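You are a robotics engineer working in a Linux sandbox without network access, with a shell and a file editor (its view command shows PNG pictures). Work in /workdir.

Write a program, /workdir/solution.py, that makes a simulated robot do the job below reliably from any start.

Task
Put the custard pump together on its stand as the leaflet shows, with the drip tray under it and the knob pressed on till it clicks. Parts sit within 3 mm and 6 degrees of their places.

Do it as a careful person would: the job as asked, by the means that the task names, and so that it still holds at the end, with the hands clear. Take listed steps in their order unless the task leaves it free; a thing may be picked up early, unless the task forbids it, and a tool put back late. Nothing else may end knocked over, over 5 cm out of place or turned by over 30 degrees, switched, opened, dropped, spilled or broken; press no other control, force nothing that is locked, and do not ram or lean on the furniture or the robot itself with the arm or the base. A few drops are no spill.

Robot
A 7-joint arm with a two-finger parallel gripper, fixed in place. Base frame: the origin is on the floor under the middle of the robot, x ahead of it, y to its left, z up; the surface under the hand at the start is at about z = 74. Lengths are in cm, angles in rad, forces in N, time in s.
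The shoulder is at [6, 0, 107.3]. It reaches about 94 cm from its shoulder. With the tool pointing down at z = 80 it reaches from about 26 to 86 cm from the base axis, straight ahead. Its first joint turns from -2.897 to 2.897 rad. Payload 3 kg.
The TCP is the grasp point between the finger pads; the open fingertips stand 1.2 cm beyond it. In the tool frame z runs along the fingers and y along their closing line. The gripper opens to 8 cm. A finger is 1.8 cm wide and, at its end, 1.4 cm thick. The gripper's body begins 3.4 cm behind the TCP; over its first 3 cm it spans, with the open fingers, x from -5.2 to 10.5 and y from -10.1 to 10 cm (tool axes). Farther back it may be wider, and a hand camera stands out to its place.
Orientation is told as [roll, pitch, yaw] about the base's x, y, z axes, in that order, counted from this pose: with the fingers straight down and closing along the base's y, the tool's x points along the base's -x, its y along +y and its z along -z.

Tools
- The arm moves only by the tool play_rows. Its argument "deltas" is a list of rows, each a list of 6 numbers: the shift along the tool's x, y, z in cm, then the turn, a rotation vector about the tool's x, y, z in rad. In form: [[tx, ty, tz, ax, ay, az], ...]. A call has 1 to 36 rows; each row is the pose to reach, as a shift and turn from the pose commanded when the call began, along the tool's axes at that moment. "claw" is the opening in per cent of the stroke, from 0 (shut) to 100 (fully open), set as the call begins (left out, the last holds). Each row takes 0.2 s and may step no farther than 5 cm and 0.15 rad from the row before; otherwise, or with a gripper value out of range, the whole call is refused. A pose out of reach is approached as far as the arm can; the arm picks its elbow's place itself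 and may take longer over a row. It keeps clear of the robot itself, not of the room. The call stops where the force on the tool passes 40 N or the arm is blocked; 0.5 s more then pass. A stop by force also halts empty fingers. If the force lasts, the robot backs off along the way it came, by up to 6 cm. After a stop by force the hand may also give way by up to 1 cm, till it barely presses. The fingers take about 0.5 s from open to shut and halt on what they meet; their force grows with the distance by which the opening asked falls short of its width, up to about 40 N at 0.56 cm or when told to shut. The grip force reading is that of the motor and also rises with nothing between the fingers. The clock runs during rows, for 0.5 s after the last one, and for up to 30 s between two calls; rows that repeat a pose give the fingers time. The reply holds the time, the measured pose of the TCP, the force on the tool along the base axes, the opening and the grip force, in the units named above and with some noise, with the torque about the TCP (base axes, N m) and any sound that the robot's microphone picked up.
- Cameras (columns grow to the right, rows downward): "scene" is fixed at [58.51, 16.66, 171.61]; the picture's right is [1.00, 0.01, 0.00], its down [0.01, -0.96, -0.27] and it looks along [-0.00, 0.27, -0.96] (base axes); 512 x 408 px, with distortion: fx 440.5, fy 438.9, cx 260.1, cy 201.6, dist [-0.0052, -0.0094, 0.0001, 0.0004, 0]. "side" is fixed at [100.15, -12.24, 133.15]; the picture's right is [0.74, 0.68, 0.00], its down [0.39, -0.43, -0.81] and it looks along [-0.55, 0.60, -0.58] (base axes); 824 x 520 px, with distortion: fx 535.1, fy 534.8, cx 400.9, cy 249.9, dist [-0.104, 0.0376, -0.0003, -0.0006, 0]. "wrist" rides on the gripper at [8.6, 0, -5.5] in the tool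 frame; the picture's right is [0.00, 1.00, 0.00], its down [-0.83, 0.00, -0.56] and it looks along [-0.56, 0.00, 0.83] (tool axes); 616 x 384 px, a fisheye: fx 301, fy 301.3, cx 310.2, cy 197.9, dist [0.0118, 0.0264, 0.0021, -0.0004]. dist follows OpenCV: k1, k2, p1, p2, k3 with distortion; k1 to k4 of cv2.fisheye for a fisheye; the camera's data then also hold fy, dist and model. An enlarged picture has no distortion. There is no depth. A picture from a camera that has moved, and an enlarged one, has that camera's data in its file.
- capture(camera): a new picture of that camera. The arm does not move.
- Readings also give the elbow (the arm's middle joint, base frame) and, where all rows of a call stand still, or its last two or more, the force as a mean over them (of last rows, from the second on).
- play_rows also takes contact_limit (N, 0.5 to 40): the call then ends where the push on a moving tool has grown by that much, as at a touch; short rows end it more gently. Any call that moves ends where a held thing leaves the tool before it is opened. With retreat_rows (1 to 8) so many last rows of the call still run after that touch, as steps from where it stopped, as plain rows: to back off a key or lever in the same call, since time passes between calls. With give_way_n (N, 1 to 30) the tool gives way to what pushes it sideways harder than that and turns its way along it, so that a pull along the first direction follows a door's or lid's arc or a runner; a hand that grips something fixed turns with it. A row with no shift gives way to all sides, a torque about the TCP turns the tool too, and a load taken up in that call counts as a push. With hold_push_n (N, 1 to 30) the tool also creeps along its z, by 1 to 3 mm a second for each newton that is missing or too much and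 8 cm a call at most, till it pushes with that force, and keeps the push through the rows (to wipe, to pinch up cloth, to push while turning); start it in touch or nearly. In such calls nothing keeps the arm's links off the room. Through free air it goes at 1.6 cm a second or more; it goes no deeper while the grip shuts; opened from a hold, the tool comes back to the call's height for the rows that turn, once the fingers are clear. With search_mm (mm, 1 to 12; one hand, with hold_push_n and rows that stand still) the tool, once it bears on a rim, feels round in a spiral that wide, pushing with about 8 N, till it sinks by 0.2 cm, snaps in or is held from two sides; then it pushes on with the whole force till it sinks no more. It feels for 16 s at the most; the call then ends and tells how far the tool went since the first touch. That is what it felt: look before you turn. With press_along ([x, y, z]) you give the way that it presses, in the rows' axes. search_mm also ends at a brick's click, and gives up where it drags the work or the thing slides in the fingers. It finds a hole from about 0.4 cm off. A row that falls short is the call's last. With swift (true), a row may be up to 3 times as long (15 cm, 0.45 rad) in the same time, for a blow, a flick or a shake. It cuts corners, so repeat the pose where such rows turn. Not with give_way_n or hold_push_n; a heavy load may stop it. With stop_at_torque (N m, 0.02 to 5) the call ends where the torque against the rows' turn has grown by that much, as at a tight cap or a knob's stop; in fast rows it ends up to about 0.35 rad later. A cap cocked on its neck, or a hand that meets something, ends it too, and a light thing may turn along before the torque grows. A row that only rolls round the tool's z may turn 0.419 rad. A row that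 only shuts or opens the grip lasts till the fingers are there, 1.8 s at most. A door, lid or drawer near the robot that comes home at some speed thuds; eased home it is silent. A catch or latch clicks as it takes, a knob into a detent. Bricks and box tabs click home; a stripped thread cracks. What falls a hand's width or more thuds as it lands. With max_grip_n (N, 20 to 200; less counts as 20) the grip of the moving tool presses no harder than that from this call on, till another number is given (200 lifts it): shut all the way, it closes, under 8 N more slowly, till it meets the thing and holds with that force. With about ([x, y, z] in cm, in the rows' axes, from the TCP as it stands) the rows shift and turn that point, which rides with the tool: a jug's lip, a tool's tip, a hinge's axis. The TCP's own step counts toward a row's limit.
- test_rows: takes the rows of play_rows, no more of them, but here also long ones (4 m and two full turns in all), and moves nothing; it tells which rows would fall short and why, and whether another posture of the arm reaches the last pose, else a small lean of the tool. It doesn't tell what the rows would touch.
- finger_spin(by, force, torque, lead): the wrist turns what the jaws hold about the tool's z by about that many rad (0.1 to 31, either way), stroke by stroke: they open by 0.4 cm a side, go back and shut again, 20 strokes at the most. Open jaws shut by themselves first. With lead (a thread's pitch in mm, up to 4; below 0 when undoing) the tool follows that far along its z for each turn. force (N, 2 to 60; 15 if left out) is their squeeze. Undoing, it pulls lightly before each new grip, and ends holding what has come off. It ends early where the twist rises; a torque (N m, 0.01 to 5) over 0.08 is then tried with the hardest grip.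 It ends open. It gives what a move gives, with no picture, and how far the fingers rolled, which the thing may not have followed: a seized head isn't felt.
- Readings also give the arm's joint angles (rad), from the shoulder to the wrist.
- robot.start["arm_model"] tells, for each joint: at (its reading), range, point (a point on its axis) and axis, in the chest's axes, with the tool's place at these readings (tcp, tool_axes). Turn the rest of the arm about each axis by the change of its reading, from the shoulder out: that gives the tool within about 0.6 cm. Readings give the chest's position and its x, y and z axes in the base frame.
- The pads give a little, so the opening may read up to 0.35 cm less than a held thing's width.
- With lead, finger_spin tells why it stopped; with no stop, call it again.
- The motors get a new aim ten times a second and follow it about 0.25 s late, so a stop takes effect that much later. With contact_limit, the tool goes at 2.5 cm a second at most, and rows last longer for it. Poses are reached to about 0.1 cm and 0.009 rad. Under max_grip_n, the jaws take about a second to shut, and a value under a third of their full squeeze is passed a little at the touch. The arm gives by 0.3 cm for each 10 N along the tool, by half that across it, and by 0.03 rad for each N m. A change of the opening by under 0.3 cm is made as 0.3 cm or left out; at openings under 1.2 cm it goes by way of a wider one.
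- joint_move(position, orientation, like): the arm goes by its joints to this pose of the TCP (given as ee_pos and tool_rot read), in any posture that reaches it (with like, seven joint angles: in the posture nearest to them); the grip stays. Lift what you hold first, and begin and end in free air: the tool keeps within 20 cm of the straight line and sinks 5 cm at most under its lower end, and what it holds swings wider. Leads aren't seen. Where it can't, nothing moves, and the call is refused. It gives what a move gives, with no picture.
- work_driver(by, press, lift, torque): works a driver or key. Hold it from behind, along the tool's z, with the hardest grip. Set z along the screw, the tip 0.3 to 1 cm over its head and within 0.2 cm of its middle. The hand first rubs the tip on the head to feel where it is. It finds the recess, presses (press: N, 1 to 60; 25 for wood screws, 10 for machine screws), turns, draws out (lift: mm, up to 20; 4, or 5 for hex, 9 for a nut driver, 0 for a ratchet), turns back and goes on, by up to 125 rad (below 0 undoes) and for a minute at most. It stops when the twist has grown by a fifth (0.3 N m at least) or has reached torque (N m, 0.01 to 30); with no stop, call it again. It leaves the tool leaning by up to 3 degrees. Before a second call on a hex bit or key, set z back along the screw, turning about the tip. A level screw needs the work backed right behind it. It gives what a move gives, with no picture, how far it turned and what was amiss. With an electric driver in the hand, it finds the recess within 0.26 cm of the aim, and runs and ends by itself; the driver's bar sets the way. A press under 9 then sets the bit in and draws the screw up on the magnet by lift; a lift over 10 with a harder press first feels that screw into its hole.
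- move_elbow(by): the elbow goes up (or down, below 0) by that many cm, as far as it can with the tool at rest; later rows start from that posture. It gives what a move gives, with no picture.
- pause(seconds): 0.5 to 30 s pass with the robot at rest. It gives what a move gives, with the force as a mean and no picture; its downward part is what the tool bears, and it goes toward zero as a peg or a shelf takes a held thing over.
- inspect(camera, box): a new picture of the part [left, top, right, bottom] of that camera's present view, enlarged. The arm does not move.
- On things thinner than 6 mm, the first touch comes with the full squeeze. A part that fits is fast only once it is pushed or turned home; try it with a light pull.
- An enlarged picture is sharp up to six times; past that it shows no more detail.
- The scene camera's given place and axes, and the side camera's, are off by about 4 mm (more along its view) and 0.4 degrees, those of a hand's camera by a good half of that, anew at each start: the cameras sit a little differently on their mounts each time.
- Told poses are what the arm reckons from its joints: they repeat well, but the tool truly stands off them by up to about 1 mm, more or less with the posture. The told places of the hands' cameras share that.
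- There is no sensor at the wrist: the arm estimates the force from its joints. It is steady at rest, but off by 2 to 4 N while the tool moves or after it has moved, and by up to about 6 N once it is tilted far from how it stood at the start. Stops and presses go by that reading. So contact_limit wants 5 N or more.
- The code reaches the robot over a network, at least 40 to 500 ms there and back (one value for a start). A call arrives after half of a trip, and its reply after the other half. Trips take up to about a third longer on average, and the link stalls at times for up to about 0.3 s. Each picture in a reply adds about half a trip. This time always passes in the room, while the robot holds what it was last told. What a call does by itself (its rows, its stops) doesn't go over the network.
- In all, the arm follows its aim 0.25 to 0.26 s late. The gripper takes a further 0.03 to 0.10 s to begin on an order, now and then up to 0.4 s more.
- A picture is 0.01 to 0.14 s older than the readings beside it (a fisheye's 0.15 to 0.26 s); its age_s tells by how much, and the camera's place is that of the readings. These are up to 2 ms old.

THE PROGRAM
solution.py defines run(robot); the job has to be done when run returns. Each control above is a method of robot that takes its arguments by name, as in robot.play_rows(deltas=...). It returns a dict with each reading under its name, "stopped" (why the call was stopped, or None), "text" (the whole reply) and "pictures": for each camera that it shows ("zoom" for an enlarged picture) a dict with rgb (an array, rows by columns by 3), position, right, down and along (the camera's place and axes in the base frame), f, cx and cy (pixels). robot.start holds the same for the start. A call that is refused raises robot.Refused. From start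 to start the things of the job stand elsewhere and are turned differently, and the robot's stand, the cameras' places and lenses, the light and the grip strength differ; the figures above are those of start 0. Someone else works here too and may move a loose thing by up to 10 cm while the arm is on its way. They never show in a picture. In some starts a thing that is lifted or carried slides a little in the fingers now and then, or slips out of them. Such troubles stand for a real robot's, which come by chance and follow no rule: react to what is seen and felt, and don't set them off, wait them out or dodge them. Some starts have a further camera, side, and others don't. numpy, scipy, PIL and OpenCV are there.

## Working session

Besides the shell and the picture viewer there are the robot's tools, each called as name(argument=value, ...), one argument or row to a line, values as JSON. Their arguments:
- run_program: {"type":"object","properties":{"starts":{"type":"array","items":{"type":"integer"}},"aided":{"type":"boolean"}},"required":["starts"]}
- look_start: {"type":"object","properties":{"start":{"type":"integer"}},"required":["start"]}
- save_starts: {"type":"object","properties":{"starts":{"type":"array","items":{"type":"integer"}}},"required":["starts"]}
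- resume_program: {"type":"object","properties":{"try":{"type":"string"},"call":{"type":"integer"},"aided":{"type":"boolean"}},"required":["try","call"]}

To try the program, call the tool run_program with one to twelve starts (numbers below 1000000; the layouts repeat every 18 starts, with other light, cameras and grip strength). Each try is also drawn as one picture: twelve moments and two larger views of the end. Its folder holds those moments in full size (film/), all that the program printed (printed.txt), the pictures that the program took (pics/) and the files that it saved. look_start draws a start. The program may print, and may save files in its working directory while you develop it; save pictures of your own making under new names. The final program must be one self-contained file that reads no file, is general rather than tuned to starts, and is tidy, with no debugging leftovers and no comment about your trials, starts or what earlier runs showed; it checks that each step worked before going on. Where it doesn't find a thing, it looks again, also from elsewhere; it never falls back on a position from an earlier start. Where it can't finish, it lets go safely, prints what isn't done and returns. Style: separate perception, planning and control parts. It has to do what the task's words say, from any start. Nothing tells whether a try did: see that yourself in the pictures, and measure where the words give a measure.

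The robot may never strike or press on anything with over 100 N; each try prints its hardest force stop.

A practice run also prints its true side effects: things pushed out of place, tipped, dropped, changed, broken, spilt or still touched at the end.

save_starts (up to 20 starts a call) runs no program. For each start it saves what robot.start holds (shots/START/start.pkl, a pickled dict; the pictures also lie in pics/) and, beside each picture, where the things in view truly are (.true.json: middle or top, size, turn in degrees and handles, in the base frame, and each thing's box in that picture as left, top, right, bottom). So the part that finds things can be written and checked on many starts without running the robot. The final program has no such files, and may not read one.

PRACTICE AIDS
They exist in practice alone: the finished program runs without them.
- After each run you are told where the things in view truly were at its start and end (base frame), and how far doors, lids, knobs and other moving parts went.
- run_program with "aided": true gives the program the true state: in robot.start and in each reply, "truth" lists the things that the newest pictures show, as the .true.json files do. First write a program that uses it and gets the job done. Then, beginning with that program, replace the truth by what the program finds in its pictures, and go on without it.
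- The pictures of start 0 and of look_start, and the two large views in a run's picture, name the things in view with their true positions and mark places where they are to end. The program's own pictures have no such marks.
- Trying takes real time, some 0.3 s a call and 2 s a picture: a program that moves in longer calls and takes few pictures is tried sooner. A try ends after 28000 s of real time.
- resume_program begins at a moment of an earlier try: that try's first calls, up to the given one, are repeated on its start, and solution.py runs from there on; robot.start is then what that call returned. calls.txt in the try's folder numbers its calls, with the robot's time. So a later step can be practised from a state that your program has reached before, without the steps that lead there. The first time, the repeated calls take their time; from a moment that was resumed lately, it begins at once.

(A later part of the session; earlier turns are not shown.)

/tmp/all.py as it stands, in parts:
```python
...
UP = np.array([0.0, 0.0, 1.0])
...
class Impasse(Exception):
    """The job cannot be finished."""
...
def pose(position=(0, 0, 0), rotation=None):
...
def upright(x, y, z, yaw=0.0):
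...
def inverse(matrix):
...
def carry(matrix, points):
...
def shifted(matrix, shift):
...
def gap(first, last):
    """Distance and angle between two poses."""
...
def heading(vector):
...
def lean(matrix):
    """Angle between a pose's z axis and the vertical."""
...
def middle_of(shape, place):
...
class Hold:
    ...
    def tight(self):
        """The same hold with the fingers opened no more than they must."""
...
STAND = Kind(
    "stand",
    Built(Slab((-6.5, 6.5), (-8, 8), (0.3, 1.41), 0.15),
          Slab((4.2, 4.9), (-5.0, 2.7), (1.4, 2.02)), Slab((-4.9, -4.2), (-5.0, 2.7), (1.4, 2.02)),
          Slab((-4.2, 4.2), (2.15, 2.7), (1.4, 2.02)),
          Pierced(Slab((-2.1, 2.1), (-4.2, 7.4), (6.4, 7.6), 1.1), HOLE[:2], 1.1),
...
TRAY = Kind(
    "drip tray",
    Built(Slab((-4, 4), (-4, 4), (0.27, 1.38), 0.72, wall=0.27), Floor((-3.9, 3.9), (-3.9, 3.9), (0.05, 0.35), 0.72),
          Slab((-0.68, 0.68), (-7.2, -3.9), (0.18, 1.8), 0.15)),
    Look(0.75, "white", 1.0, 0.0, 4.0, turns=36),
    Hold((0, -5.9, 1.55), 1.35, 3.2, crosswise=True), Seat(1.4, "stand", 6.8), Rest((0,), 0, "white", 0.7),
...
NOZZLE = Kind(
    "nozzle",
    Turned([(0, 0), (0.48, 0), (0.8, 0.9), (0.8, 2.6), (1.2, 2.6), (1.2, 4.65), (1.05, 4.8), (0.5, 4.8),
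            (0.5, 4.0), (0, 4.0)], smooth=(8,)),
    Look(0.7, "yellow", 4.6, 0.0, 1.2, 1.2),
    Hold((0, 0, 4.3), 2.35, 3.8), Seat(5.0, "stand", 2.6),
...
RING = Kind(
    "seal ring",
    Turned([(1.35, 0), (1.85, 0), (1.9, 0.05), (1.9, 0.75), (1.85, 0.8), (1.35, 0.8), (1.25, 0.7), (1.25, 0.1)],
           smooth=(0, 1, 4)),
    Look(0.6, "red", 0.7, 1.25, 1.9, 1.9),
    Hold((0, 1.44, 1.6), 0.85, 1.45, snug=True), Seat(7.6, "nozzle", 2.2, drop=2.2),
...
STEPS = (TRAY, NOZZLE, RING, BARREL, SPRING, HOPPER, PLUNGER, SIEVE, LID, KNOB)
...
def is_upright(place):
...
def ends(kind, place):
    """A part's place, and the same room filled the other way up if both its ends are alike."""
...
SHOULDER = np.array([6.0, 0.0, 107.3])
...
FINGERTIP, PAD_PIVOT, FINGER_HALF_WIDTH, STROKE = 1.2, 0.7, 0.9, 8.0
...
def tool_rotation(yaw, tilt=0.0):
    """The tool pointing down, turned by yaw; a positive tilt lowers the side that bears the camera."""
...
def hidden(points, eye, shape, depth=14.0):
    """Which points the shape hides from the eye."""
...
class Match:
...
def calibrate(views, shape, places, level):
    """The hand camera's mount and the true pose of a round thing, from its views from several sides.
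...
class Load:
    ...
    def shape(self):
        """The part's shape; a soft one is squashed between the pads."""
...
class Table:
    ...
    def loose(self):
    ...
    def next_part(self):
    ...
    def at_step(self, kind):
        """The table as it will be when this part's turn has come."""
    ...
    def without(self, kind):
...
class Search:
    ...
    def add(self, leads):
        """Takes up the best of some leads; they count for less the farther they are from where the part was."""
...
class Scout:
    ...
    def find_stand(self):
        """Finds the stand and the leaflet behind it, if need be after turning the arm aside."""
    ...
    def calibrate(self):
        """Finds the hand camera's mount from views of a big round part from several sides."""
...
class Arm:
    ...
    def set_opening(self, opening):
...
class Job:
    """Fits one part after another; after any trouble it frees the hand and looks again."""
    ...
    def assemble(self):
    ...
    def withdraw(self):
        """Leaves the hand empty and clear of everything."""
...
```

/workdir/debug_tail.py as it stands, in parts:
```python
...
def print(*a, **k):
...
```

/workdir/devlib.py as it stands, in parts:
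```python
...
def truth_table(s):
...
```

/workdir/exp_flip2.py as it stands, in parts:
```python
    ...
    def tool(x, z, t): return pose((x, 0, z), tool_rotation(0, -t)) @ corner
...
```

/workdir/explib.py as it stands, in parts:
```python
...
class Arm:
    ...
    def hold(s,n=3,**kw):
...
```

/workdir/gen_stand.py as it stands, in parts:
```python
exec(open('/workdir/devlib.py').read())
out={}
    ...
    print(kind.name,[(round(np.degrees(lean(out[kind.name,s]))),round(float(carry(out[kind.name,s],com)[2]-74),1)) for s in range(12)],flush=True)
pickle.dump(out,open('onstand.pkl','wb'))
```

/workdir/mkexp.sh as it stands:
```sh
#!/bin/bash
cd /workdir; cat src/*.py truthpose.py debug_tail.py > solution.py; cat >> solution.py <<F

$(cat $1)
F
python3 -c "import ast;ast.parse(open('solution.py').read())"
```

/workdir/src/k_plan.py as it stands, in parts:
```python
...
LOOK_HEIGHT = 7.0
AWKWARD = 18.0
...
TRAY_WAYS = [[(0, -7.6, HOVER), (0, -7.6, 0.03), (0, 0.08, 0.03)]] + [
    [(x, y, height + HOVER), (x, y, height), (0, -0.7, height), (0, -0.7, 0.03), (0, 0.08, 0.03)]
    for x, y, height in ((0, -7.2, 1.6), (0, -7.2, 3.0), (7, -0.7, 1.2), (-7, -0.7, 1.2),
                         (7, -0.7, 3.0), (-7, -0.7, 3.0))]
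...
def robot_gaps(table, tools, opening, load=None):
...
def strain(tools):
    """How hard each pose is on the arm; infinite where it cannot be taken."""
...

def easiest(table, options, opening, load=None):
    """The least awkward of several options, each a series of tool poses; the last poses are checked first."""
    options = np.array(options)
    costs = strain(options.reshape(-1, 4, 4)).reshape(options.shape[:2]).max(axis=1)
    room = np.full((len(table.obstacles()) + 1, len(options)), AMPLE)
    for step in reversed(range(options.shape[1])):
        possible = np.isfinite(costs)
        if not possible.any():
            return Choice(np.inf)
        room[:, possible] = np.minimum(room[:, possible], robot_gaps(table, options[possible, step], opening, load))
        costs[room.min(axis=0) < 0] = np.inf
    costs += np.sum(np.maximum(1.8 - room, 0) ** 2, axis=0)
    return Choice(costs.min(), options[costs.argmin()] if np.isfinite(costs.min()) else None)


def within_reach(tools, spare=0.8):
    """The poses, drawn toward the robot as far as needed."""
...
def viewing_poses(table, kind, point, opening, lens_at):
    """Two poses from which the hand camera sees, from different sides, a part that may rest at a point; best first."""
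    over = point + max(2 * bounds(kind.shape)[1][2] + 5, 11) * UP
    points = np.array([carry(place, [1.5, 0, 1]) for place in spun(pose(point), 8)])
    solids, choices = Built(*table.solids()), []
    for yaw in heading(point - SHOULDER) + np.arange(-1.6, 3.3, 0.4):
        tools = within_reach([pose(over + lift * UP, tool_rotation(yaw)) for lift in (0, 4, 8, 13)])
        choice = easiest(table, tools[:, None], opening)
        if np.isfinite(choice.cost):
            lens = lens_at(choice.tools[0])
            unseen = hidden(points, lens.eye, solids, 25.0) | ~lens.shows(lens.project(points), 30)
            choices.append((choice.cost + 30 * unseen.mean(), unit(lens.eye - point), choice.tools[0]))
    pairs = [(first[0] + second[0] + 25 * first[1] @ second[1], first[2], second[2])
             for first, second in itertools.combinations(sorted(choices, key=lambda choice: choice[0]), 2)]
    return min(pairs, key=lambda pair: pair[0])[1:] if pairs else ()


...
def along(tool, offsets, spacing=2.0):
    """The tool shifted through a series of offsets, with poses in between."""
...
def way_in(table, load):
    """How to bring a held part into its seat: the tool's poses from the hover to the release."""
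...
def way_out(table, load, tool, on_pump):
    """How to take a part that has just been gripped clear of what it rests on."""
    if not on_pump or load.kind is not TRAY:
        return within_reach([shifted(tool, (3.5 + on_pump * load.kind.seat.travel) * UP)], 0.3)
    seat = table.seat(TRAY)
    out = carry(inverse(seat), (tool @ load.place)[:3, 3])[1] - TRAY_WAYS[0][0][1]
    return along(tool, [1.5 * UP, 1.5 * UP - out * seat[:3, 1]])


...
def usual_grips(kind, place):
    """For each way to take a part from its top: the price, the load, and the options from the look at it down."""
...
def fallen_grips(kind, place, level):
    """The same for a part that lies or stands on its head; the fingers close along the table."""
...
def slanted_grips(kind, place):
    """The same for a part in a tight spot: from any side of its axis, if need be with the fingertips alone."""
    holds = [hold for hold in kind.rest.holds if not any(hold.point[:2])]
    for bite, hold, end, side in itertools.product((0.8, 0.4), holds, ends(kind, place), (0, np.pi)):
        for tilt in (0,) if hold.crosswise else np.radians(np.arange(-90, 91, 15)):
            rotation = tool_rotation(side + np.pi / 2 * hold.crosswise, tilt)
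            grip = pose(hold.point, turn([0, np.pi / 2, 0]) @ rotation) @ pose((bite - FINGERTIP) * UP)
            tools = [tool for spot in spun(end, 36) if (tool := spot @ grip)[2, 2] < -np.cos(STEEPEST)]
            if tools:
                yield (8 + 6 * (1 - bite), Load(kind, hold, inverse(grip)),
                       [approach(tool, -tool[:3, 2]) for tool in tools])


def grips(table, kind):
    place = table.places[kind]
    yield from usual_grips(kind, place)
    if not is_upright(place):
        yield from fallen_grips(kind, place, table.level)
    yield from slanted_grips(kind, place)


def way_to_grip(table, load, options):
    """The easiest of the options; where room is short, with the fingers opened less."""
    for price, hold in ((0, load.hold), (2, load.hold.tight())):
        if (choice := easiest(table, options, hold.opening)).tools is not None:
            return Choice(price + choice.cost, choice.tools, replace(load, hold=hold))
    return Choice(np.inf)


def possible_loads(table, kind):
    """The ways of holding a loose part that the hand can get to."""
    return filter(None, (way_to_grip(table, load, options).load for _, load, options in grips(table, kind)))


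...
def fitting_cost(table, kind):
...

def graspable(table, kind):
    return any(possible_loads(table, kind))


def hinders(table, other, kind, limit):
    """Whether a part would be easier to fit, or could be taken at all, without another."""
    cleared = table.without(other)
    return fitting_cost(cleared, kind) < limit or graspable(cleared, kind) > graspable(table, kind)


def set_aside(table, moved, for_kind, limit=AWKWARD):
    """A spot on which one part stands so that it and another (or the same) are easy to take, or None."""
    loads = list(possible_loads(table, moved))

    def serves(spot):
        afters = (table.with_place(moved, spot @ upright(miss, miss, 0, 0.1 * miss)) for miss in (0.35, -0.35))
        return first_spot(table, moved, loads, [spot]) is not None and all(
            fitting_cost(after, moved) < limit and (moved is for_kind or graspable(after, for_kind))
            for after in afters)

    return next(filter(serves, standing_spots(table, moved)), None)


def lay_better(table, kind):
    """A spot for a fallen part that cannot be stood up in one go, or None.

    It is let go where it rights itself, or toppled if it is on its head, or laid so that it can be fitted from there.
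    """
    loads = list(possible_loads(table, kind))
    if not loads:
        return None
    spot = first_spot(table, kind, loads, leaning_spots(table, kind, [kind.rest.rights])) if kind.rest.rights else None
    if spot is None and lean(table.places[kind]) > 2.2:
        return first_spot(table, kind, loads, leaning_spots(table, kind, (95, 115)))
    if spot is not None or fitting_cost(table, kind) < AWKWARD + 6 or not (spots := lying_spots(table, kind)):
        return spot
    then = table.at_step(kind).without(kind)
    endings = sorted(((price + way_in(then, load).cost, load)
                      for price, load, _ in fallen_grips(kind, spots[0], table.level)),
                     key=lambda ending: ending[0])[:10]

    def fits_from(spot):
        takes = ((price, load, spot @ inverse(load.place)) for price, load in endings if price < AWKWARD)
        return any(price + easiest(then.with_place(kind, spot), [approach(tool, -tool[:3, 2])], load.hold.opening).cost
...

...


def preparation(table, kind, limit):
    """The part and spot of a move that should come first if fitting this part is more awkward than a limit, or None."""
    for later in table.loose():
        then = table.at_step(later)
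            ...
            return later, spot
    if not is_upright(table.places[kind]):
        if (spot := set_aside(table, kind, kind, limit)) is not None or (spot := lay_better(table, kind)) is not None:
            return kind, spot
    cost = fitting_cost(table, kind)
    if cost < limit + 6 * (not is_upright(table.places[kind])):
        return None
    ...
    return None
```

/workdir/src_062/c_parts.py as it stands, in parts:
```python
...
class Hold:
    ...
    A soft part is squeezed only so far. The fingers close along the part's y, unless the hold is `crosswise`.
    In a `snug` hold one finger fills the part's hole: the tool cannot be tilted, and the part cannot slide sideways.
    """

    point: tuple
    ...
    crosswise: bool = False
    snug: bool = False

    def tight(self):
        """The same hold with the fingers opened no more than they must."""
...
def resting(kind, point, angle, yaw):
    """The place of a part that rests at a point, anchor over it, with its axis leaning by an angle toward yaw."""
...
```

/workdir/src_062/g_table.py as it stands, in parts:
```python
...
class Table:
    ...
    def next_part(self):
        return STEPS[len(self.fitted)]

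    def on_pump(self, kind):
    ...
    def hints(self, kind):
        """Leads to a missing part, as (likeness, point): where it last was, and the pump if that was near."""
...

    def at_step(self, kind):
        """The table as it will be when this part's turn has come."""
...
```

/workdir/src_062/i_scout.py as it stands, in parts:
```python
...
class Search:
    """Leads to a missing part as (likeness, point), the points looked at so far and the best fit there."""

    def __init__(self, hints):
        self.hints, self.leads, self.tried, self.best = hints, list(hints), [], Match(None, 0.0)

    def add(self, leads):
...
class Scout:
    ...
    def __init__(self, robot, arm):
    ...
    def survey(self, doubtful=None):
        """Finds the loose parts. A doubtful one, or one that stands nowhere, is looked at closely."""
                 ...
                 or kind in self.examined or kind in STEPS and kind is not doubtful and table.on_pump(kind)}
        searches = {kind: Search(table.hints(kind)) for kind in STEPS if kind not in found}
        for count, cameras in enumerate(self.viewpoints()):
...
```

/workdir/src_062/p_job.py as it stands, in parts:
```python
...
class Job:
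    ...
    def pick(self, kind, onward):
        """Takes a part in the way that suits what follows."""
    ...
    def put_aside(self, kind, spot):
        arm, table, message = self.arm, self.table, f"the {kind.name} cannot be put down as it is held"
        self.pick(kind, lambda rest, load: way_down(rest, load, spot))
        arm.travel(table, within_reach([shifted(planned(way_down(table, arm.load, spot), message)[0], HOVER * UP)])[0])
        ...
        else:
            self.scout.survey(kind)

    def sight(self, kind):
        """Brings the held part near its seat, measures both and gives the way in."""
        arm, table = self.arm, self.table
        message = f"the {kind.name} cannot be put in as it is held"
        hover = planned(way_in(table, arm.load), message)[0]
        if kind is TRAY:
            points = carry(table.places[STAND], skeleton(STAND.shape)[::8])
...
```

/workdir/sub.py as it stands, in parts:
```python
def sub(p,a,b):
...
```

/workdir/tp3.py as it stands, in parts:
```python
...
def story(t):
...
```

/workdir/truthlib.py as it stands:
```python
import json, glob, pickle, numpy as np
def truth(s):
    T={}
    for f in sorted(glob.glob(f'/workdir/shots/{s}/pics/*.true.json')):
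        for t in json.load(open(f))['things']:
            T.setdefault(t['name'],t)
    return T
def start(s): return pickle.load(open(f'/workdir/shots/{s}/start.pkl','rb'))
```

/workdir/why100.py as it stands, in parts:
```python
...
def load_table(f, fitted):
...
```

```bash
cd /workdir && python3 - <<'EOF'
import glob,re,os
seen=set(); n=0
for f in sorted(glob.glob('runs/*/log.txt')):
    run,st=re.match(r'runs/(\d+)_start(\d+)',f).groups()
    L=open(f).read().split('\n')
    if not any('PICK' in l for l in L): continue
    stand=None; lastpick=0
    for i,l in enumerate(L):
        m=re.search(r'placed stand \(array\(\[\s*([-\d.]+)\s*,\s*([-\d.]+)',l)
        if m: stand=[float(x) for x in m.groups()]
        if l.startswith('PICK'): lastpick=i
        m=re.search(r'Looking again: the (.*) has slipped',l)
        if m and stand:
            calls=[x for x in L[lastpick:i] if x.startswith('  #') and ' t' in x]
            if not calls: continue
            p=re.search(r' t(\d+) \[([-\d.]+), ([-\d.]+), ([-\d.]+)\]',calls[-1])
            g=[k for k,c in enumerate(calls) if "'claw'" in c]
            key=(st,m.group(1))
            if key in seen: continue
            seen.add(key)
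            x,y,z=map(float,p.groups()[1:])
            print(run,st,m.group(1),'d=%.0f h=%.0f'%(((x-stand[0])**2+(y-stand[1])**2)**.5,z-74),'moves after grip',len(calls)-1-g[-1], end=' | ')
EOF
```

```text
020 1 part d=10 h=16 moves after grip 2 | 020 5 part d=25 h=8 moves after grip 1 | 020 6 part d=21 h=25 moves after grip 2 | 023 14 part d=15 h=7 moves after grip 1 | 026 21 spring d=25 h=14 moves after grip 2 | 026 23 seal ring d=8 h=15 moves after grip 2 | 026 23 barrel d=22 h=15 moves after grip 2 | 026 23 knob d=21 h=6 moves after grip 1 | 026 24 hopper d=26 h=24 moves after grip 2 | 026 25 drip tray d=15 h=11 moves after grip 2 | 032 28 seal ring d=1 h=15 moves after grip 2 | 032 28 hopper d=23 h=24 moves after grip 2 | 032 28 sieve d=27 h=20 moves after grip 2 | 033 25 lid d=21 h=24 moves after grip 2 | 033 32 nozzle d=17 h=7 moves after grip 1 | 033 32 sieve d=27 h=32 moves after grip 2 | 033 33 barrel d=31 h=8 moves after grip 1 | 033 35 sieve d=23 h=25 moves after grip 2 | 033 36 hopper d=27 h=19 moves after grip 2 | 034 37 nozzle d=10 h=16 moves after grip 2 | 034 38 knob d=14 h=30 moves after grip 2 | 034 45 plunger d=21 h=30 moves after grip 2 | 034 47 drip tray d=21 h=10 moves after grip 2 | 035 59 drip tray d=27 h=20 moves after grip 2 | 035 59 nozzle d=10 h=16 moves after grip 2 | 036 60 nozzle d=17 h=8 moves after grip 1 | 036 60 plunger d=2 h=33 moves after grip 2 | 036 63 seal ring d=1 h=12 moves after grip 4 | 036 63 sieve d=10 h=33 moves after grip 2 | 036 68 drip tray d=17 h=5 moves after grip 1 | 036 68 spring d=13 h=20 moves after grip 2 | 036 70 sieve d=33 h=25 moves after grip 2 | 036 71 nozzle d=30 h=15 moves after grip 2 | 038 77 drip tray d=31 h=5 moves after grip 1 | 038 77 lid d=15 h=30 moves after grip 2 | 
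```

```bash
cd /workdir && cat > bench_stand.py <<'EOF'
exec(open('/workdir/devlib.py').read())
P=pickle.load(open('onstand.pkl','rb'))
for kind in [k for k in STEPS if k.name.split()[-1] in sys.argv[1].split(',')]:
    ok=Counter(); bad=[]; t0=time.time()
    for seed in range(36):
        t=truth_table(seed%18).at_step(kind); t.places[kind]=p=min(ends(kind,P[kind.name,seed]),key=lean)
        if graspable(t,kind): ok['direct']+=1; continue
        for o in t.loose()[1:]: t=t.without(o)
        if graspable(t,kind): ok['cleared']+=1; continue
        m=middle_of(kind.shape,p)
        if np.abs(carry(inverse(t.places[TRAY]),m)[:2]).max()<3.9: ok['tray']+=1; continue
        names=['table']+[k.name.split()[-1] for k in t.places]+['leaflet']+['other']*len(t.others); best=[(-9,'')]
        for price,load,options in grips(t,kind):
            o=np.array(options); o=o[np.isfinite(strain(o.reshape(-1,4,4)).reshape(o.shape[:2]).max(axis=1))]
            if len(o):
                g=robot_gaps(t,o.reshape(-1,4,4),load.hold.tight().opening).reshape(-1,*o.shape[:2]).min(axis=2); j=g.min(axis=0).argmax()
                best.append((round(float(g[:,j].min()),2),names[g[:,j].argmin()]))
        bad.append('%d:%s/%d %s'%(seed,carry(inverse(t.places[STAND]),m).round(1).tolist(),np.degrees(lean(p)),max(best)))
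    print(kind.name,dict(ok),'%.0fs'%(time.time()-t0),'; '.join(bad).replace(', ',','),flush=True)
EOF
(python3 bench_stand.py nozzle,ring,barrel > /tmp/a.txt &  python3 bench_stand.py spring,knob,plunger > /tmp/b.txt; wait); cat /tmp/a.txt /tmp/b.txt
```

```text
nozzle {'tray': 6, 'direct': 21, 'cleared': 5} 80s 8:[2.7,-7.0,2.4]/62 (-0.13,'stand'); 21:[1.9,-6.6,2.6]/109 (-0.32,'tray'); 28:[-2.2,-7.6,2.1]/43 (-0.25,'tray'); 30:[8.2,-0.4,1.1]/77 (-0.25,'table')
seal ring {'direct': 19, 'tray': 11, 'cleared': 2} 57s 3:[-4.4,6.2,1.8]/0 (-0.17,'stand'); 7:[4.6,2.0,2.2]/13 (-0.25,'tray'); 20:[3.8,2.5,2.4]/19 (-0.48,'stand'); 34:[3.6,3.1,2.6]/25 (-0.51,'stand')
barrel {'direct': 25, 'tray': 3, 'cleared': 3} 84s 15:[-3.1,2.0,3.2]/86 (-0.21,'tray'); 27:[-2.2,2.0,3.3]/86 (-0.47,'stand'); 29:[-3.8,4.6,3.2]/87 (-0.03,'tray'); 32:[3.1,4.1,3.4]/83 (-0.3,'stand'); 34:[2.3,-7.4,2.6]/66 (-0.12,'stand')
spring {'tray': 15, 'cleared': 4, 'direct': 10} 148s 3:[3.0,5.9,2.4]/89 (-0.89,'stand'); 6:[-8.3,-3.6,1.0]/89 (-0.23,'table'); 7:[-2.1,3.6,2.6]/65 (-0.3,'tray'); 17:[-8.0,1.7,1.0]/88 (-0.34,'stand'); 23:[-8.0,0.4,1.0]/89 (-0.4,'table'); 24:[-5.8,2.3,2.4]/88 (-0.64,'table'); 26:[-3.1,-8.9,1.3]/77 (-0.24,'stand')
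plunger {'direct': 23, 'tray': 6, 'cleared': 1} 129s 7:[8.7,-3.2,1.7]/103 (-1.96,'hopper'); 9:[2.2,3.5,2.4]/102 (-0.13,'stand'); 20:[-7.7,-0.5,1.4]/98 (-0.33,'stand'); 28:[-6.4,-4.6,1.4]/100 (-0.08,'leaflet'); 31:[-3.3,3.8,2.5]/92 (-0.23,'stand'); 34:[-4.2,-2.4,2.3]/94 (-0.17,'stand')
knob {'direct': 22, 'tray': 7} 88s 10:[-7.9,-1.6,1.5]/9 (-2.11,'leaflet'); 12:[2.9,4.9,3.1]/60 (-0.2,'tray'); 18:[4.0,4.5,3.1]/60 (-0.22,'knob'); 22:[-3.2,3.9,3.3]/88 (-0.05,'tray'); 26:[-5.8,1.4,3.1]/60 (-0.15,'table'); 27:[-3.6,2.5,3.6]/61 (-0.48,'stand'); 33:[8.2,4.3,1.7]/59 (-1.03,'holder')
```

```bash
cd /workdir && cat src/e_fit.py | sed -n 1,118p; cat exp_drop.py | head -60; cat explib.py | head -50
```

```text
@dataclass
class Match:
    place: np.ndarray
    score: float


def nudged(place, frame, motion):
    """The pose after a small shift and turn (six numbers) in the axes of `frame`."""
    return frame @ pose(motion[:3], turn(motion[3:])) @ inverse(frame) @ place


def edge_pull(tracing, edges, place, frame, reach):
    """The normal equations of the small motion that brings traced points onto the edges found for them."""
    found, normals, weights = edges
    pixels = tracing.pixels(place)
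    errors = np.sum((pixels - found) * normals, axis=1)
    slopes = np.array([np.sum((tracing.pixels(nudged(place, frame, 1e-4 * motion)) - pixels) * normals, axis=1) / 1e-4
                       for motion in np.eye(6)])
    weighted = slopes * weights * 25 / len(pixels) / ((0.4 * reach) ** 2 + errors ** 2)
    return weighted @ slopes.T, -weighted @ errors


def polish(views, shape, start, slack, frame, reach=6.0):
    """Slides a shape onto the pictures' edges. `slack` is the spread allowed to each of its six motions."""
    slack, place, tracings = np.maximum(slack, 1e-6), start, []
    for stage, span in enumerate(np.maximum(reach * 0.62 ** np.arange(6), 2.0)):
        if stage % 2 == 0:
            tracings = [tracing for view in views if len((tracing := Tracing(view, shape, place)).points) >= 12]
        if not tracings:
            return Match(place, 0.0)
        edges = [tracing.nearest_edges(place, span) for tracing in tracings]
        for _ in range(3):
            stiffness, pull = map(sum, zip(*(edge_pull(*pair, place, frame, span) for pair in zip(tracings, edges))))
            moved = inverse(frame) @ place @ inverse(start) @ frame
            strain = np.clip(np.r_[moved[:3, 3], turn_vector(moved)] / slack, -30, 30)
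            step = np.linalg.solve(stiffness * np.outer(slack, slack) + np.eye(6), pull * slack - strain)
            place = nudged(place, frame, step * slack)
    scores = [tracing.agreement(place, place[None], np.clip(tracing.view.scale(place[:3, 3]) / 40, 1.0, 2.0))[0]
              for tracing in tracings]
    return Match(place, float(sum(scores) / len(views)))


def ranked(matches):
    return sorted(matches, key=lambda match: -match.score)


def best_of(matches):
    return ranked(matches)[0]


def scan(views, shape, guesses, directions, span, keep=3, lifts=(0,), pitch=None):
    """Tries each guess on a grid of shifts along two directions, at each of the lifts.

    Gives the best poses and the grid's step in pixels.
    """
    scale = views[0].scale(guesses[0][:3, 3])
    count = int(span / pitch + 0.5 if pitch else np.clip(span * scale / 1.5, 2, 18 if len(guesses) < 4 else 9))
    steps = np.linspace(-span, span, 2 * count + 1)
    shifts = np.array(list(itertools.product(steps, steps, lifts))) @ np.vstack([directions, UP])
    step = span / count * scale
    found = []
    for guess in guesses:
        others = np.repeat(guess[None], len(shifts), axis=0)
        others[:, :3, 3] += shifts
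        scores = sum(Tracing(view, shape, guess, 140 // len(views)).agreement(guess, others, max(0.6 * step, 1.0))
                     for view in views)
        for _ in range(2):
            best = scores.argmax()
            found.append(Match(others[best].copy(), float(scores[best])))
            scores[np.linalg.norm(shifts - shifts[best], axis=1) < 2.5 * span / count] = -1
    return ranked(found)[:keep], step


def locate(view, shape, guesses, span, slack):
    """The best pose of a shape near the guesses, which may be off by `span` along the table."""
    found, step = scan([view], shape, guesses, np.eye(3)[:2], span)
    return best_of(polish([view], shape, match.place, slack, pose(middle_of(shape, match.place)), 2 + 1.5 * step)
                   for match in found)


def spun(place, turns):
    return [place @ upright(0, 0, 0, 2 * np.pi * index / turns) for index in range(turns)]


def calibrate(views, shape, places, level):
    """The hand camera's mount and the true pose of a round thing, from its views from several sides.

    The last number tells by how much the views still disagree.
    """
    start = pose([*np.median([place[:2, 3] for place in places], axis=0), level], places[0][:3, :3])
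    spread = np.r_[np.full(3, 0.25), np.full(3, 0.004), 2.0, 2.0, 0.08, 0.004, np.full(3 * len(views), 0.035)]

    def unpack(values):
        return (pose(values[:3], turn(values[3:6])),
                [shifted(start, values[6:9] + wobble) for wobble in values[10:].reshape(-1, 3)])

    values = np.zeros(len(spread))
    for reach in (5.0, 3.0, 2.0, 2.0):
        tracings = [Tracing(view, shape, place) for view, place in zip(views, places)]
        edges = [tracing.nearest_edges(place, reach) for tracing, place in zip(tracings, places)]

        def residuals(scaled):
            correction, spots = unpack(scaled * spread)
            errors = [scaled]
            for tracing, (found, normals, weights), spot in zip(tracings, edges, spots):
                points = tracing.points * (1 + scaled[9] * spread[9])
                local = carry(inverse(tracing.view.told @ correction) @ spot, points)
                error = np.sum((tracing.view.pixels(local) - found) * normals, axis=1)
                errors.append(0.3 * weights * np.arcsinh(error / 0.7))
            return np.concatenate(errors)

        values = least_squares(residuals, values, max_nfev=30).x
        mount, places = unpack(values * spread)
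        for view in views:
            view.camera = view.told @ mount
    return mount, shifted(start, (values * spread)[6:9]), np.abs((values * spread)[10:]).max()
def drop(job, kind, rng):
    arm, table = job.arm, job.table
    job.pick(kind, lambda rest, load: way_in(table.at_step(kind).without(kind), load))
    goal = way_in(table.at_step(kind), arm.load).tools[0]
    path = np.vstack(route(table, arm.aim, goal, arm.opening, arm.load))
    cut = max(2, int(len(path) * rng.uniform(0.15, 0.75)))
    speed = int(rng.integers(1, 3))
    rows = list(path[speed - 1::speed]); first = max(1, cut // speed)
    print('DROPPING', kind.name, 'at', rows[first - 1][:3, 3].round(1), 'speed', speed)
    try:
        arm.move(rows[:first])
        tail = [blend(arm.aim, path[min(cut + 2, len(path) - 1)], s) for s in (0.2, 0.45, 0.7, 1, 1)]
        arm.opening = min(arm.width + 1.2, 8)
        arm.play(tail, claw=100 * arm.opening / 8)
    except Trouble as e: print('   real slip', e)
    job.let_go(upright(*(arm.tool @ arm.load.place)[:2, 3], table.level), 3)
def _run(robot):
    job = Job(robot); table = job.table
    rng = np.random.default_rng(int(abs(robot.start['ee_pos'][0] * 1000 + robot.start['pictures']['scene']['f'] * 10)) + SEED)
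    job.scout.find_stand(); job.scout.survey(); job.scout.calibrate()
    for kind in rng.permutation(np.array(DROP, object)):
        if kind not in table.places: continue
        try:
            if not np.isfinite(fitting_cost(table, kind)) or not graspable(table, kind): print('RESULT', kind.name, 'skipped'); continue
            drop(job, kind, rng)
        except Trouble as e: print('Looking again (before drop):', e)
        unsure, story, n0 = True, [], SPY.n
        for attempt in range(6):
            try:
                if unsure:
                    job.free_hand(); job.scout.survey(job.handled); unsure = False
                t = TRUTH[NAME[kind.name]]; story.append('%s/%s' % (t['tilt'], round(t['foot_top_z'][0] - 74, 1)))
                if kind not in table.places: story.append('MISSING %s' % t['centre']); break
                if is_upright(table.places[kind]) and graspable(table, kind): story.append('OK'); break
                t0 = time.process_time()
                pickle.dump(({k.name: p for k, p in table.places.items()}, [p for _, p in table.others], table.ground, table.level), open('table_%03d_%s.pkl' % (SPY.n, kind.name.split()[-1]), 'wb'))
                move = next(((m, s) for m in sorted(table.loose(), key=lambda o: gap(table.places[o], table.places[kind])[0]) if (m is kind or hinders(table, m, kind)) and (s := set_aside(table, m, kind)) is not None), None)
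                print('   planned', move and (move[0].name, move[1][:3, 3].round(1), round(np.degrees(lean(move[1])))), 'cpu %.0f' % (time.process_time() - t0))
                if move is None: story.append('NO PLAN graspable=%s' % graspable(table, kind)); break
                if move[0] is not kind: story.append('move ' + move[0].name)
                job.put_aside(*move)
            except Trouble as e:
                print('Looking again:', e); story.append('[%s]' % e); unsure = True
        print('RESULT', kind.name, '#%d-%d' % (n0, SPY.n), ' > '.join(story))
        if unsure:
            job.free_hand(); job.scout.survey(job.handled)
        if kind not in table.places: globals()['STEPS'] = tuple(k for k in STEPS)
SEED = 0
DROP = [NOZZLE, RING, BARREL, SPRING, HOPPER, PLUNGER, SIEVE, LID, KNOB, TRAY]
import numpy as np, time, pickle, cv2
from scipy.spatial.transform import Rotation as Rot
R0=np.diag([-1.,1,-1])
def ori(yaw,tilt=0.):
    return Rot.from_euler('z',yaw,degrees=True).as_matrix()@Rot.from_euler('y',-tilt,degrees=True).as_matrix()@R0
LOG=[]
class Arm:
    def __init__(s,robot):
        s.r=robot; s.last=robot.start; s.cams=dict(robot.start['pictures'])
        s.p=np.array(s.last['ee_pos']); s.R=Rot.from_euler('xyz',s.last['tool_rot']).as_matrix()@R0
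    def go(s,p,R=None,step=3.,**kw):
        p=np.array(p,float); R=s.R if R is None else R
        d=s.R.T@(p-s.p); w=Rot.from_matrix(s.R.T@R).as_rotvec()
        n=int(max(1,np.ceil(np.linalg.norm(d)/step),np.ceil(np.linalg.norm(w)/0.12)))
        rows=[list(np.r_[d,w]*k/n) for k in range(1,n+1)]
        rows+=[rows[-1]]*kw.pop('wait',0)
        s.last=s.r.play_rows(deltas=rows,**kw); l=s.last; s.p=np.array(l['ee_pos']); s.R=Rot.from_euler('xyz',l['tool_rot']).as_matrix()@R0
        print('go',np.round(p,2),'->',l['ee_pos'],np.round(np.array(l['tool_rot'])-Rot.from_matrix(R@R0.T).as_euler('xyz'),3),l['stopped'],'F',l['wrist_force'],'w',l['gripper_width'],l['grasp_force'],'q',l['joint angles'][:3])
        
        return s.last
    def hold(s,n=3,**kw):
        l=s.last=s.r.play_rows(deltas=[[0]*6]*n,**kw); print('hold',kw,l['ee_pos'],l['stopped'],'F',l['wrist_force'],'w',l['gripper_width'],l['grasp_force']); return l
    def upd(s,l):
        s.last=l; s.p=np.array(l['ee_pos']); s.R=Rot.from_euler('xyz',l['tool_rot']).as_matrix()@R0
    def jm(s,p,R):
        az=np.arctan2(p[1],p[0]-6); e=Rot.from_matrix(R@R0.T).as_euler('xyz')
        l=s.r.joint_move(position=[float(x) for x in p],orientation=list(e),like=[az,.3,0,1.8,0,1.0,float((az-e[2]+.8+np.pi)%(2*np.pi)-np.pi-.8)]); s.upd(l); print('jm',p,l['ee_pos'],l['stopped'],l['joint angles'],l['clock'])
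    def elbow(s,by=30):
        q=s.last['joint angles']; e=s.last['elbow']; l=s.r.move_elbow(by=by); s.upd(l); print('elbow',q,e,'->',l['joint angles'],l['elbow'],l['ee_pos'],l['stopped'],l['clock'],l['text'][-150:])
    def zoom(s,cam,P,half,tag):
        c=s.cams[cam]; P=np.array(P,float)
        if cam=='wrist':
            Rc=np.array([[0,1,0],[-.826,0,-.563],[-.563,0,.826]]); q=Rc@(s.R.T@(P-s.p)-[8.64,-.03,-5.4])
            th=np.arctan2(np.hypot(q[0],q[1]),q[2]); rd=th*(1+.0118*th**2+.0264*th**4); u=q[:2]/np.hypot(*q[:2])*rd*301+[310.2,197.9]; W,H=616,384
        else:
            q=np.array([c['right'],c['down'],c['along']])@(P-c['position']); x=q[:2]/q[2]; r2=x@x
            u=x*(1+c['dist'][0]*r2+c['dist'][1]*r2*r2)*c['f']+[c['cx'],c['cy']]; H,W=c['rgb'].shape[:2]
        h=half*c['f']/np.linalg.norm(q)
        box=[max(0,u[0]-h),max(0,u[1]-h),min(W,u[0]+h),min(H,u[1]+h)]
        r=s.r.inspect(camera=cam,box=[int(b) for b in box]); z=r['pictures']['zoom']
        LOG.append(dict(tag=tag,pic=z,ee=s.last['ee_pos'],rot=s.last['tool_rot'],box=box,truth=r.get('truth'),w=s.last['gripper_width']))
        cv2.imwrite('z_%s.png'%tag,z['rgb'][:,:,::-1]); print('zoom',tag,np.round(box),r['text'][:40],z['f'],z['cx'],z['cy'])
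        return r
    def save(s): pickle.dump(LOG,open('log.pkl','wb'))
```

```bash
cd /workdir && python3 - <<'EOF'
from sub import sub
sub('k_plan.py', '''def grips(table, kind):
    place = table.places[kind]
    yield from usual_grips(kind, place)
    if not is_upright(place):
        yield from fallen_grips(kind, place, table.level)
    yield from slanted_grips(kind, place)
''', '''def plain_grips(table, kind):
    place = table.places[kind]
    yield from usual_grips(kind, place)
    if not is_upright(place):
        yield from fallen_grips(kind, place, table.level)
''')
sub('k_plan.py', '''def possible_loads(table, kind):
    """The ways of holding a loose part that the hand can get to."""
    return filter(None, (way_to_grip(table, load, options).load for _, load, options in grips(table, kind)))
''', '''def graspable(table, kind):
    """Whether the hand can get to a loose part in one of the plain ways."""
    return any(way_to_grip(table, load, options).load for _, load, options in plain_grips(table, kind))


def grips(table, kind):
    place = table.places[kind]
    return plain_grips(table, kind) if is_upright(place) or graspable(table, kind) else slanted_grips(kind, place)


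def possible_loads(table, kind):
    """The ways of holding a loose part that the hand can get to."""
    return list(filter(None, (way_to_grip(table, load, options).load for _, load, options in grips(table, kind))))
''')
sub('k_plan.py', '''def graspable(table, kind):
    return any(possible_loads(table, kind))


''', '')
sub('k_plan.py', "    loads = list(possible_loads(table, moved))", "    loads = possible_loads(table, moved)")
sub('k_plan.py', "    loads = list(possible_loads(table, kind))", "    loads = possible_loads(table, kind)")
sub('k_plan.py', '''    if not on_pump or load.kind is not TRAY:
        return within_reach([shifted(tool, (3.5 + on_pump * load.kind.seat.travel) * UP)], 0.3)
    seat = table.seat(TRAY)
    out = carry(inverse(seat), (tool @ load.place)[:3, 3])[1] - TRAY_WAYS[0][0][1]
    return along(tool, [1.5 * UP, 1.5 * UP - out * seat[:3, 1]])
''', '''    place, seat = tool @ load.place, table.seat(load.kind)
    if on_pump and load.kind is TRAY:
        if gap(place, seat)[0] < 0.3 and (way := way_in(table, load).tools) is not None:
            return tool @ inverse(way[-1]) @ way[::-1]
        out = carry(inverse(seat), place[:3, 3])[1] - TRAY_WAYS[0][0][1]
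        return along(tool, [1.5 * UP, 1.5 * UP - out * seat[:3, 1]])
    lifted = within_reach([shifted(tool, (3.5 + on_pump * load.kind.seat.travel) * UP)], 0.3)
    if on_pump or robot_gaps(table, lifted, load.hold.width, load).min() > 0:
        return lifted
    ways = [along(tool, [lift * UP, lift * UP - LOOK_HEIGHT * tool[:3, 2]], 1.0) for lift in (1.6, 1.0, 0.5, 0.2)]
    return max(ways, key=lambda way: np.minimum(robot_gaps(table, way, load.hold.width, load), 0).sum())
''')
sub('k_plan.py', '''def preparation(table, kind, limit):
    """The part and spot of a move that should come first if fitting this part is more awkward than a limit, or None."""
''', '''def better_spot(table, kind, limit):
    """Where to move a fallen part so that it stands, or at least lies better, or None."""
    spot = set_aside(table, kind, kind, limit)
    return lay_better(table, kind) if spot is None and not is_upright(table.places[kind]) else spot


def preparation(table, kind, limit):
    """The part and spot of a move that should come first if fitting this part is more awkward than a limit, or None."""
    for stray in table.in_tray():
        if (spot := better_spot(table, stray, limit)) is not None:
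            return stray, spot
        if TRAY in table.fitted and (spot := set_aside(table.without(stray), TRAY, TRAY, limit)) is not None:
            return TRAY, spot
''')
sub('k_plan.py', '''    if not is_upright(table.places[kind]):
        if (spot := set_aside(table, kind, kind, limit)) is not None or (spot := lay_better(table, kind)) is not None:
            return kind, spot
''', '''    if not is_upright(table.places[kind]) and (spot := better_spot(table, kind, limit)) is not None:
        return kind, spot
''')
sub('g_table.py', '''        return STEPS[len(self.fitted)]
''', '''        return next(kind for kind in STEPS if kind not in self.fitted)

    def in_tray(self):
        """The loose parts that lie in the tray, each with its place in the tray's axes."""
        others = [kind for kind in self.loose() if kind is not TRAY and TRAY in self.places]
        local = {kind: inverse(self.places[TRAY]) @ self.places[kind] for kind in others}
        return {kind: place for kind, place in local.items() if np.abs(middle_of(kind.shape, place)).max() < 3.9}
''')
sub('p_job.py', '''        arm, table, message = self.arm, self.table, f"the {kind.name} cannot be put down as it is held"
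        self.pick(''', '''        """Moves a part to a spot on the table; the tray takes along what has fallen into it."""
        arm, table, message = self.arm, self.table, f"the {kind.name} cannot be put down as it is held"
        strays = table.in_tray() if kind is TRAY else {}
        table.places = {other: place for other, place in table.places.items() if other not in strays}
        table.fitted = [other for other in table.fitted if other is not kind]
        self.pick(''')
sub('p_job.py', '''        else:
            self.scout.survey(kind)

    def sight''', '''        else:
            self.scout.survey(kind)
        for stray, inside in strays.items():
            table.places[stray] = table.places[TRAY] @ inside
            self.scout.examined.add(TRAY)
            self.scout.survey(stray)

    def sight''')
sub('i_scout.py', '''    def __init__(self, hints):
        self.hints, self.leads, self.tried, self.best = hints, list(hints), [], Match(None, 0.0)
''', '''    def __init__(self, hints, nooks):
        self.hints, self.leads, self.tried, self.best = hints, hints + nooks, [], Match(None, 0.0)
''')
sub('i_scout.py', "Search(table.hints(kind))", "Search(table.hints(kind), table.nooks())")
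sub('g_table.py', '''    def at_step(self, kind):''', '''    def nooks(self):
        """Leads to where a part would not show from afar: the tray under the stand's arm."""
        return [(0.25, carry(self.places[TRAY], 0.35 * UP))] if TRAY in self.fitted else []

    def at_step(self, kind):''')
sub('k_plan.py', '''    """Two poses from which the hand camera sees, from different sides, a part that may rest at a point; best first."""
''', '''    """Two poses from which the hand camera sees, from different sides, a part that may rest at a point; best first.

    It stands back to look under what covers the point.
    """
''')
sub('k_plan.py', '''    for yaw in heading(point - SHOULDER) + np.arange(-1.6, 3.3, 0.4):
        tools = within_reach([pose(over + lift * UP, tool_rotation(yaw)) for lift in (0, 4, 8, 13)])
''', '''    covered = point[2] < table.level + 4 and hidden(points, point + 30 * UP, solids, 25.0).mean() > 0.3
    yaws = heading(point - SHOULDER) + np.arange(-1.6, 3.3, 0.4)
    for yaw, back in itertools.product(yaws, (0, 6, 12) if covered else (0,)):
        tools = within_reach([pose(over + lift * UP, tool_rotation(yaw)) @ pose((back, 0, 0)) for lift in (0, 4, 8, 13)])
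''')
sub('k_plan.py', "choices.append((choice.cost + 30 * unseen.mean(),", "choices.append((choice.cost + back + 30 * unseen.mean(),")
EOF
grep -n "possible_loads\|graspable" src/*.py | cut -c1-140
cat > t100.py <<'EOF'
exec(open('/workdir/why100.py').read().split("if __name__")[0])
t=load_table('runs/063_start100/table.pkl',1); kind=NOZZLE
t0=time.time(); print(graspable(t,kind), len(possible_loads(t,kind)), time.time()-t0, [k.name for k in t.in_tray()])
for l in possible_loads(t,kind): print(l.hold.point,l.hold.opening,l.place[:3,2:].T.round(2).tolist())
p=preparation(t,kind,AWKWARD); print(p and (p[0].name,p[1][:3,3],np.degrees(lean(p[1]))), time.time()-t0, fitting_cost(t,kind))
EOF
python3 t100.py
```

```text
src/k_plan.py:356:def graspable(table, kind):
src/k_plan.py:363:    return plain_grips(table, kind) if is_upright(place) or graspable(table, kind) else slanted_grips(kind, place)
src/k_plan.py:366:def possible_loads(table, kind):
src/k_plan.py:446:    return fitting_cost(cleared, kind) < limit or graspable(cleared, kind) > graspable(table, kind)
src/k_plan.py:451:    loads = possible_loads(table, moved)
src/k_plan.py:456:            fitting_cost(after, moved) < limit and (moved is for_kind or graspable(after, for_kind))
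src/k_plan.py:467:    loads = possible_loads(table, kind)
src/k_plan.py:505:        if later is not kind and not graspable(then, later) and (spot := set_aside(table, later, later)) is not None:
False 0 2.963094472885132 []
None 72.91991472244263 inf
```

```bash
cd /workdir && cat > t100.py <<'EOF'
exec(open('/workdir/why100.py').read().split("if __name__")[0])
t=load_table('runs/063_start100/table.pkl',1); kind=NOZZLE
names=['table']+[k.name for k in t.places]+['leaflet']+['other']*len(t.others)
best=[]
S=inverse(t.places[STAND])
for price,load,options in grips(t,kind):
    for o in options:
        s=strain(o).max()
        if not np.isfinite(s): continue
        G=robot_gaps(t,o,load.hold.tight().opening); g=G.min(axis=1)
        best.append((round(g.min(),2),[(names[i],round(g[i],2),int(G[i].argmin())) for i in np.where(g<0)[0]],load.hold.point[2],price,(S@o[-1])[:3,2].round(2).tolist(),(S@o[-1])[:3,1].round(2).tolist(),round(s,1)))
best.sort(key=lambda b:-b[0])
for b in best[:12]: print(b)
print(len(best), carry(S,SHOULDER), carry(S,t.others[0][1][:3,3]))
print('no tray', graspable(t.without(TRAY),kind), len(possible_loads(t.without(TRAY),kind)))
EOF
python3 t100.py | sed 's/np.float64//g'
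```

```text
((-0.01), [('stand', (-0.01), 3)], 2.4, 11.6, [0.16, -0.3, -0.94], [0.18, -0.93, 0.33], (0.5))
((-0.3), [('stand', (-0.3), 3)], 2.4, 9.2, [0.16, -0.3, -0.94], [0.18, -0.93, 0.33], (0.4))
((-0.62), [('stand', (-0.62), 3)], 3.9, 11.6, [0.27, -0.01, -0.96], [0.93, 0.28, 0.26], (6.7))
((-0.62), [('stand', (-0.62), 3)], 3.9, 11.6, [0.27, -0.01, -0.96], [-0.93, -0.28, -0.26], (6.4))
((-0.69), [('stand', (-0.69), 3)], 2.4, 11.6, [-0.01, -0.34, -0.94], [0.18, -0.93, 0.33], (0.4))
((-0.7), [('stand', (-0.7), 3)], 1.2, 11.6, [0.27, -0.01, -0.96], [0.93, 0.28, 0.26], (2.3))
((-0.7), [('stand', (-0.7), 3)], 1.2, 11.6, [0.27, -0.01, -0.96], [-0.93, -0.28, -0.26], (2.0))
((-0.75), [('stand', (-0.75), 3), ('drip tray', (-0.22), 3)], 1.2, 11.6, [0.31, 0.55, -0.77], [0.76, 0.35, 0.55], (6.1))
((-0.75), [('stand', (-0.75), 3), ('drip tray', (-0.22), 3)], 1.2, 11.6, [0.31, 0.55, -0.77], [-0.76, -0.35, -0.55], (5.9))
((-0.77), [('stand', (-0.77), 3)], 1.2, 9.2, [0.19, 0.24, -0.95], [0.93, 0.28, 0.26], (0.5))
((-0.77), [('stand', (-0.77), 3)], 1.2, 9.2, [0.19, 0.24, -0.95], [-0.93, -0.28, -0.26], (0.3))
((-0.77), [('stand', (-0.77), 3)], 3.9, 11.6, [0.19, 0.24, -0.95], [0.93, 0.28, 0.26], (0.5))
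394 [ 66.74 -10.63  33.38] [-23.49 -12.25  -0.  ]
no tray False 0
```

```bash
cd /workdir && python3 - <<'EOF'
from sub import sub
sub('k_plan.py', "def easiest(table, options, opening, load=None):", "def easiest(table, options, opening, load=None, leeway=0.0):")
sub('k_plan.py', "costs[room.min(axis=0) < 0] = np.inf", "costs[room.min(axis=0) < -leeway] = np.inf")
sub('k_plan.py', "(choice := easiest(table, options, hold.opening))", "(choice := easiest(table, options, hold.opening, leeway=hold.leeway))")
sub('k_plan.py', "    holds = [hold for hold in kind.rest.holds if not any(hold.point[:2])]", "    holds = [replace(hold, leeway=0.12) for hold in kind.rest.holds if not any(hold.point[:2])]")
sub('c_parts.py', '''the part cannot slide sideways.
''', '''the part cannot slide sideways.
    `leeway` is how much nearer than usual the hand may come to other things.
''')
sub('c_parts.py', '''    snug: bool = False
''', '''    snug: bool = False
    leeway: float = 0.0
''')
EOF
cat > bench_stand2.py <<'EOF'
exec(open('/workdir/why100.py').read().split("if __name__")[0])
P=pickle.load(open('onstand.pkl','rb'))
def story_of(t,kind):
    t0=time.time(); story=['%s/%d'%(carry(inverse(t.places[STAND]),middle_of(kind.shape,t.places[kind])).round(1).tolist(),np.degrees(lean(t.places[kind])))]
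    for n in range(6):
        due=t.next_part(); p=preparation(t,due,AWKWARD+2*n)
        if p is None and due is TRAY and not t.in_tray(): t.places[TRAY]=t.seat(TRAY); t.fitted.append(TRAY); story.append('tray in'); continue
        if p is None: break
        a=round(np.degrees(lean(p[1]))); story.append(('' if p[0] is kind else p[0].name.split()[-1]+':')+'%d'%a+'s'*(not graspable(t,p[0]))); spot=p[1]
        if 0<a<=p[0].rest.rights: spot=upright(*middle_of(p[0].shape,spot)[:2],74)
        elif a>=95: spot=resting(p[0],np.r_[carry(spot,p[0].rest.anchor*UP)[:2],74],np.pi/2,heading(spot[:,2]))
        if p[0] is TRAY:
            for s,l in t.in_tray().items(): t.places[s]=spot@l
            t.fitted=[k for k in t.fitted if k is not TRAY]
        t.places[p[0]]=spot
    c=fitting_cost(t,kind) if not t.in_tray() or TRAY in t.fitted else np.inf
    return np.isfinite(c), ' > '.join(story).replace(', ',',')+' fit %.0f %s %.0fs'%(c,'' if np.isfinite(c) else 'FAIL loads=%d'%len(possible_loads(t,kind)),time.time()-t0)
if sys.argv[1]=='100': print(story_of(load_table('runs/063_start100/table.pkl',1),NOZZLE))
for kind in [k for k in STEPS if k.name.split()[-1] in sys.argv[1].split(',')]:
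    for seed in eval(sys.argv[2]):
        t=truth_table(seed%18).at_step(kind); t.places[kind]=min(ends(kind,P[kind.name,seed]),key=lean)
        if graspable(t,kind): continue
        print(kind.name,seed,story_of(t,kind)[1],flush=True)
EOF
(timeout 550 sh -c 'python3 bench_stand2.py 100; python3 bench_stand2.py nozzle,barrel "range(12)"' > /tmp/a.txt 2>&1 & timeout 550 python3 bench_stand2.py ring,spring "range(14)" > /tmp/b.txt 2>&1; wait); cat /tmp/a.txt /tmp/b.txt
```

```text
(np.True_, '[-3.8,3.0,3.3]/109 > 90s > 0 fit 3  12s')
nozzle 0 [0.3,-3.9,2.8]/77 > tray:0 fit inf FAIL loads=4 22s
nozzle 1 [2.9,1.3,2.9]/97 > tray:0 > 90 > tray in > 0 fit 3  21s
nozzle 7 [-7.4,-2.8,1.8]/105 > knob:0 > 90s > 0 fit 3  14s
nozzle 8 [2.7,-7.0,2.4]/62 fit inf FAIL loads=0 81s
nozzle 9 [-2.0,0.0,2.9]/88 > tray:0 > 0 > tray in fit 3  12s
nozzle 10 [3.6,-8.9,1.5]/63 > 90s > 0 fit 3  13s
nozzle 11 [-3.2,-3.1,3.2]/87 > tray:0 > 0 > tray in fit 3  14s
barrel 1 [7.9,-6.4,2.3]/74 > 20s fit 1  7s
barrel 2 [-2.6,-2.7,3.4]/89 > 90s > 0 fit 1  11s
barrel 6 [5.3,-3.1,2.4]/70 > 20s fit 1  8s
barrel 9 [5.8,-0.8,2.8]/76 > 20s fit 1  6s
barrel 10 [2.4,-4.9,3.2]/86 > 0s fit 1  4s
barrel 11 [0.1,0.4,3.5]/88 > tray:0 > 0 > tray in fit 1  15s
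seal ring 3 [-4.4,6.2,1.8]/0 fit inf FAIL loads=0 11s
seal ring 4 [1.5,0.8,2.4]/7 fit inf FAIL loads=0 56s
seal ring 5 [2.9,0.7,2.8]/19 > tray:0 > 0 > tray in fit 8  7s
seal ring 7 [4.6,2.0,2.2]/13 > knob:0 fit inf FAIL loads=0 18s
seal ring 11 [-2.8,-5.3,2.4]/7 > tray:0s > 0 > tray in fit 8  9s
seal ring 12 [-5.4,-4.8,2.1]/13 > hopper:0 fit 11  3s
seal ring 13 [-1.5,-2.3,2.1]/0 > tray:0 > 0 > tray in fit 8  8s
spring 0 [-0.2,-4.5,3.1]/69 > tray:0 > 0s > tray in fit 4  17s
spring 1 [2.7,-0.0,3.2]/58 > 0s fit 4  6s
spring 2 [-3.7,-3.9,2.7]/88 > tray:0 > 24 > tray in fit 4  14s
spring 3 [3.0,5.9,2.4]/89 fit inf FAIL loads=0 35s
spring 4 [-2.8,-8.4,2.2]/66 fit inf FAIL loads=1 94s
spring 5 [0.2,-4.0,2.7]/89 fit inf FAIL loads=0 111s
spring 6 [-8.3,-3.6,1.0]/89 fit inf FAIL loads=0 69s
```

```bash
cd /workdir && python3 - <<'EOF'
from sub import sub
sub('k_plan.py', "set_aside(table.without(stray), TRAY, TRAY, limit)", "set_aside(table.without(stray), TRAY, TRAY, 2 * limit)")
EOF
cat > exp_resume100.py <<'EOF'
def _run(robot):
    job = Job(robot); table = job.table; scout = job.scout
    job.arm.set_opening(STROKE)
    scout.find_stand()
    for k in STEPS[:1]:
        table.places[k] = table.seat(k); table.fitted.append(k)
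    lost = upright(*job.arm.tool[:2, 3], table.level)
    table.places[NOZZLE] = lost; scout.examined.add(NOZZLE)
    scout.survey(); scout.calibrate()
    scout.find_stand = lambda: None
    job.handled = NOZZLE
    adv = job.advance
    def advance():
        if RING in table.fitted: raise Impasse('test over')
        adv()
    job.advance = advance
    try: job.assemble()
    except (Impasse, *job.troubles) as reason: print(f"Stopping: {reason}.")
    job.withdraw(); print('The pump', [k.name for k in table.fitted])
EOF
./mkexp.sh exp_resume100.py
```

```text
(no output)
```

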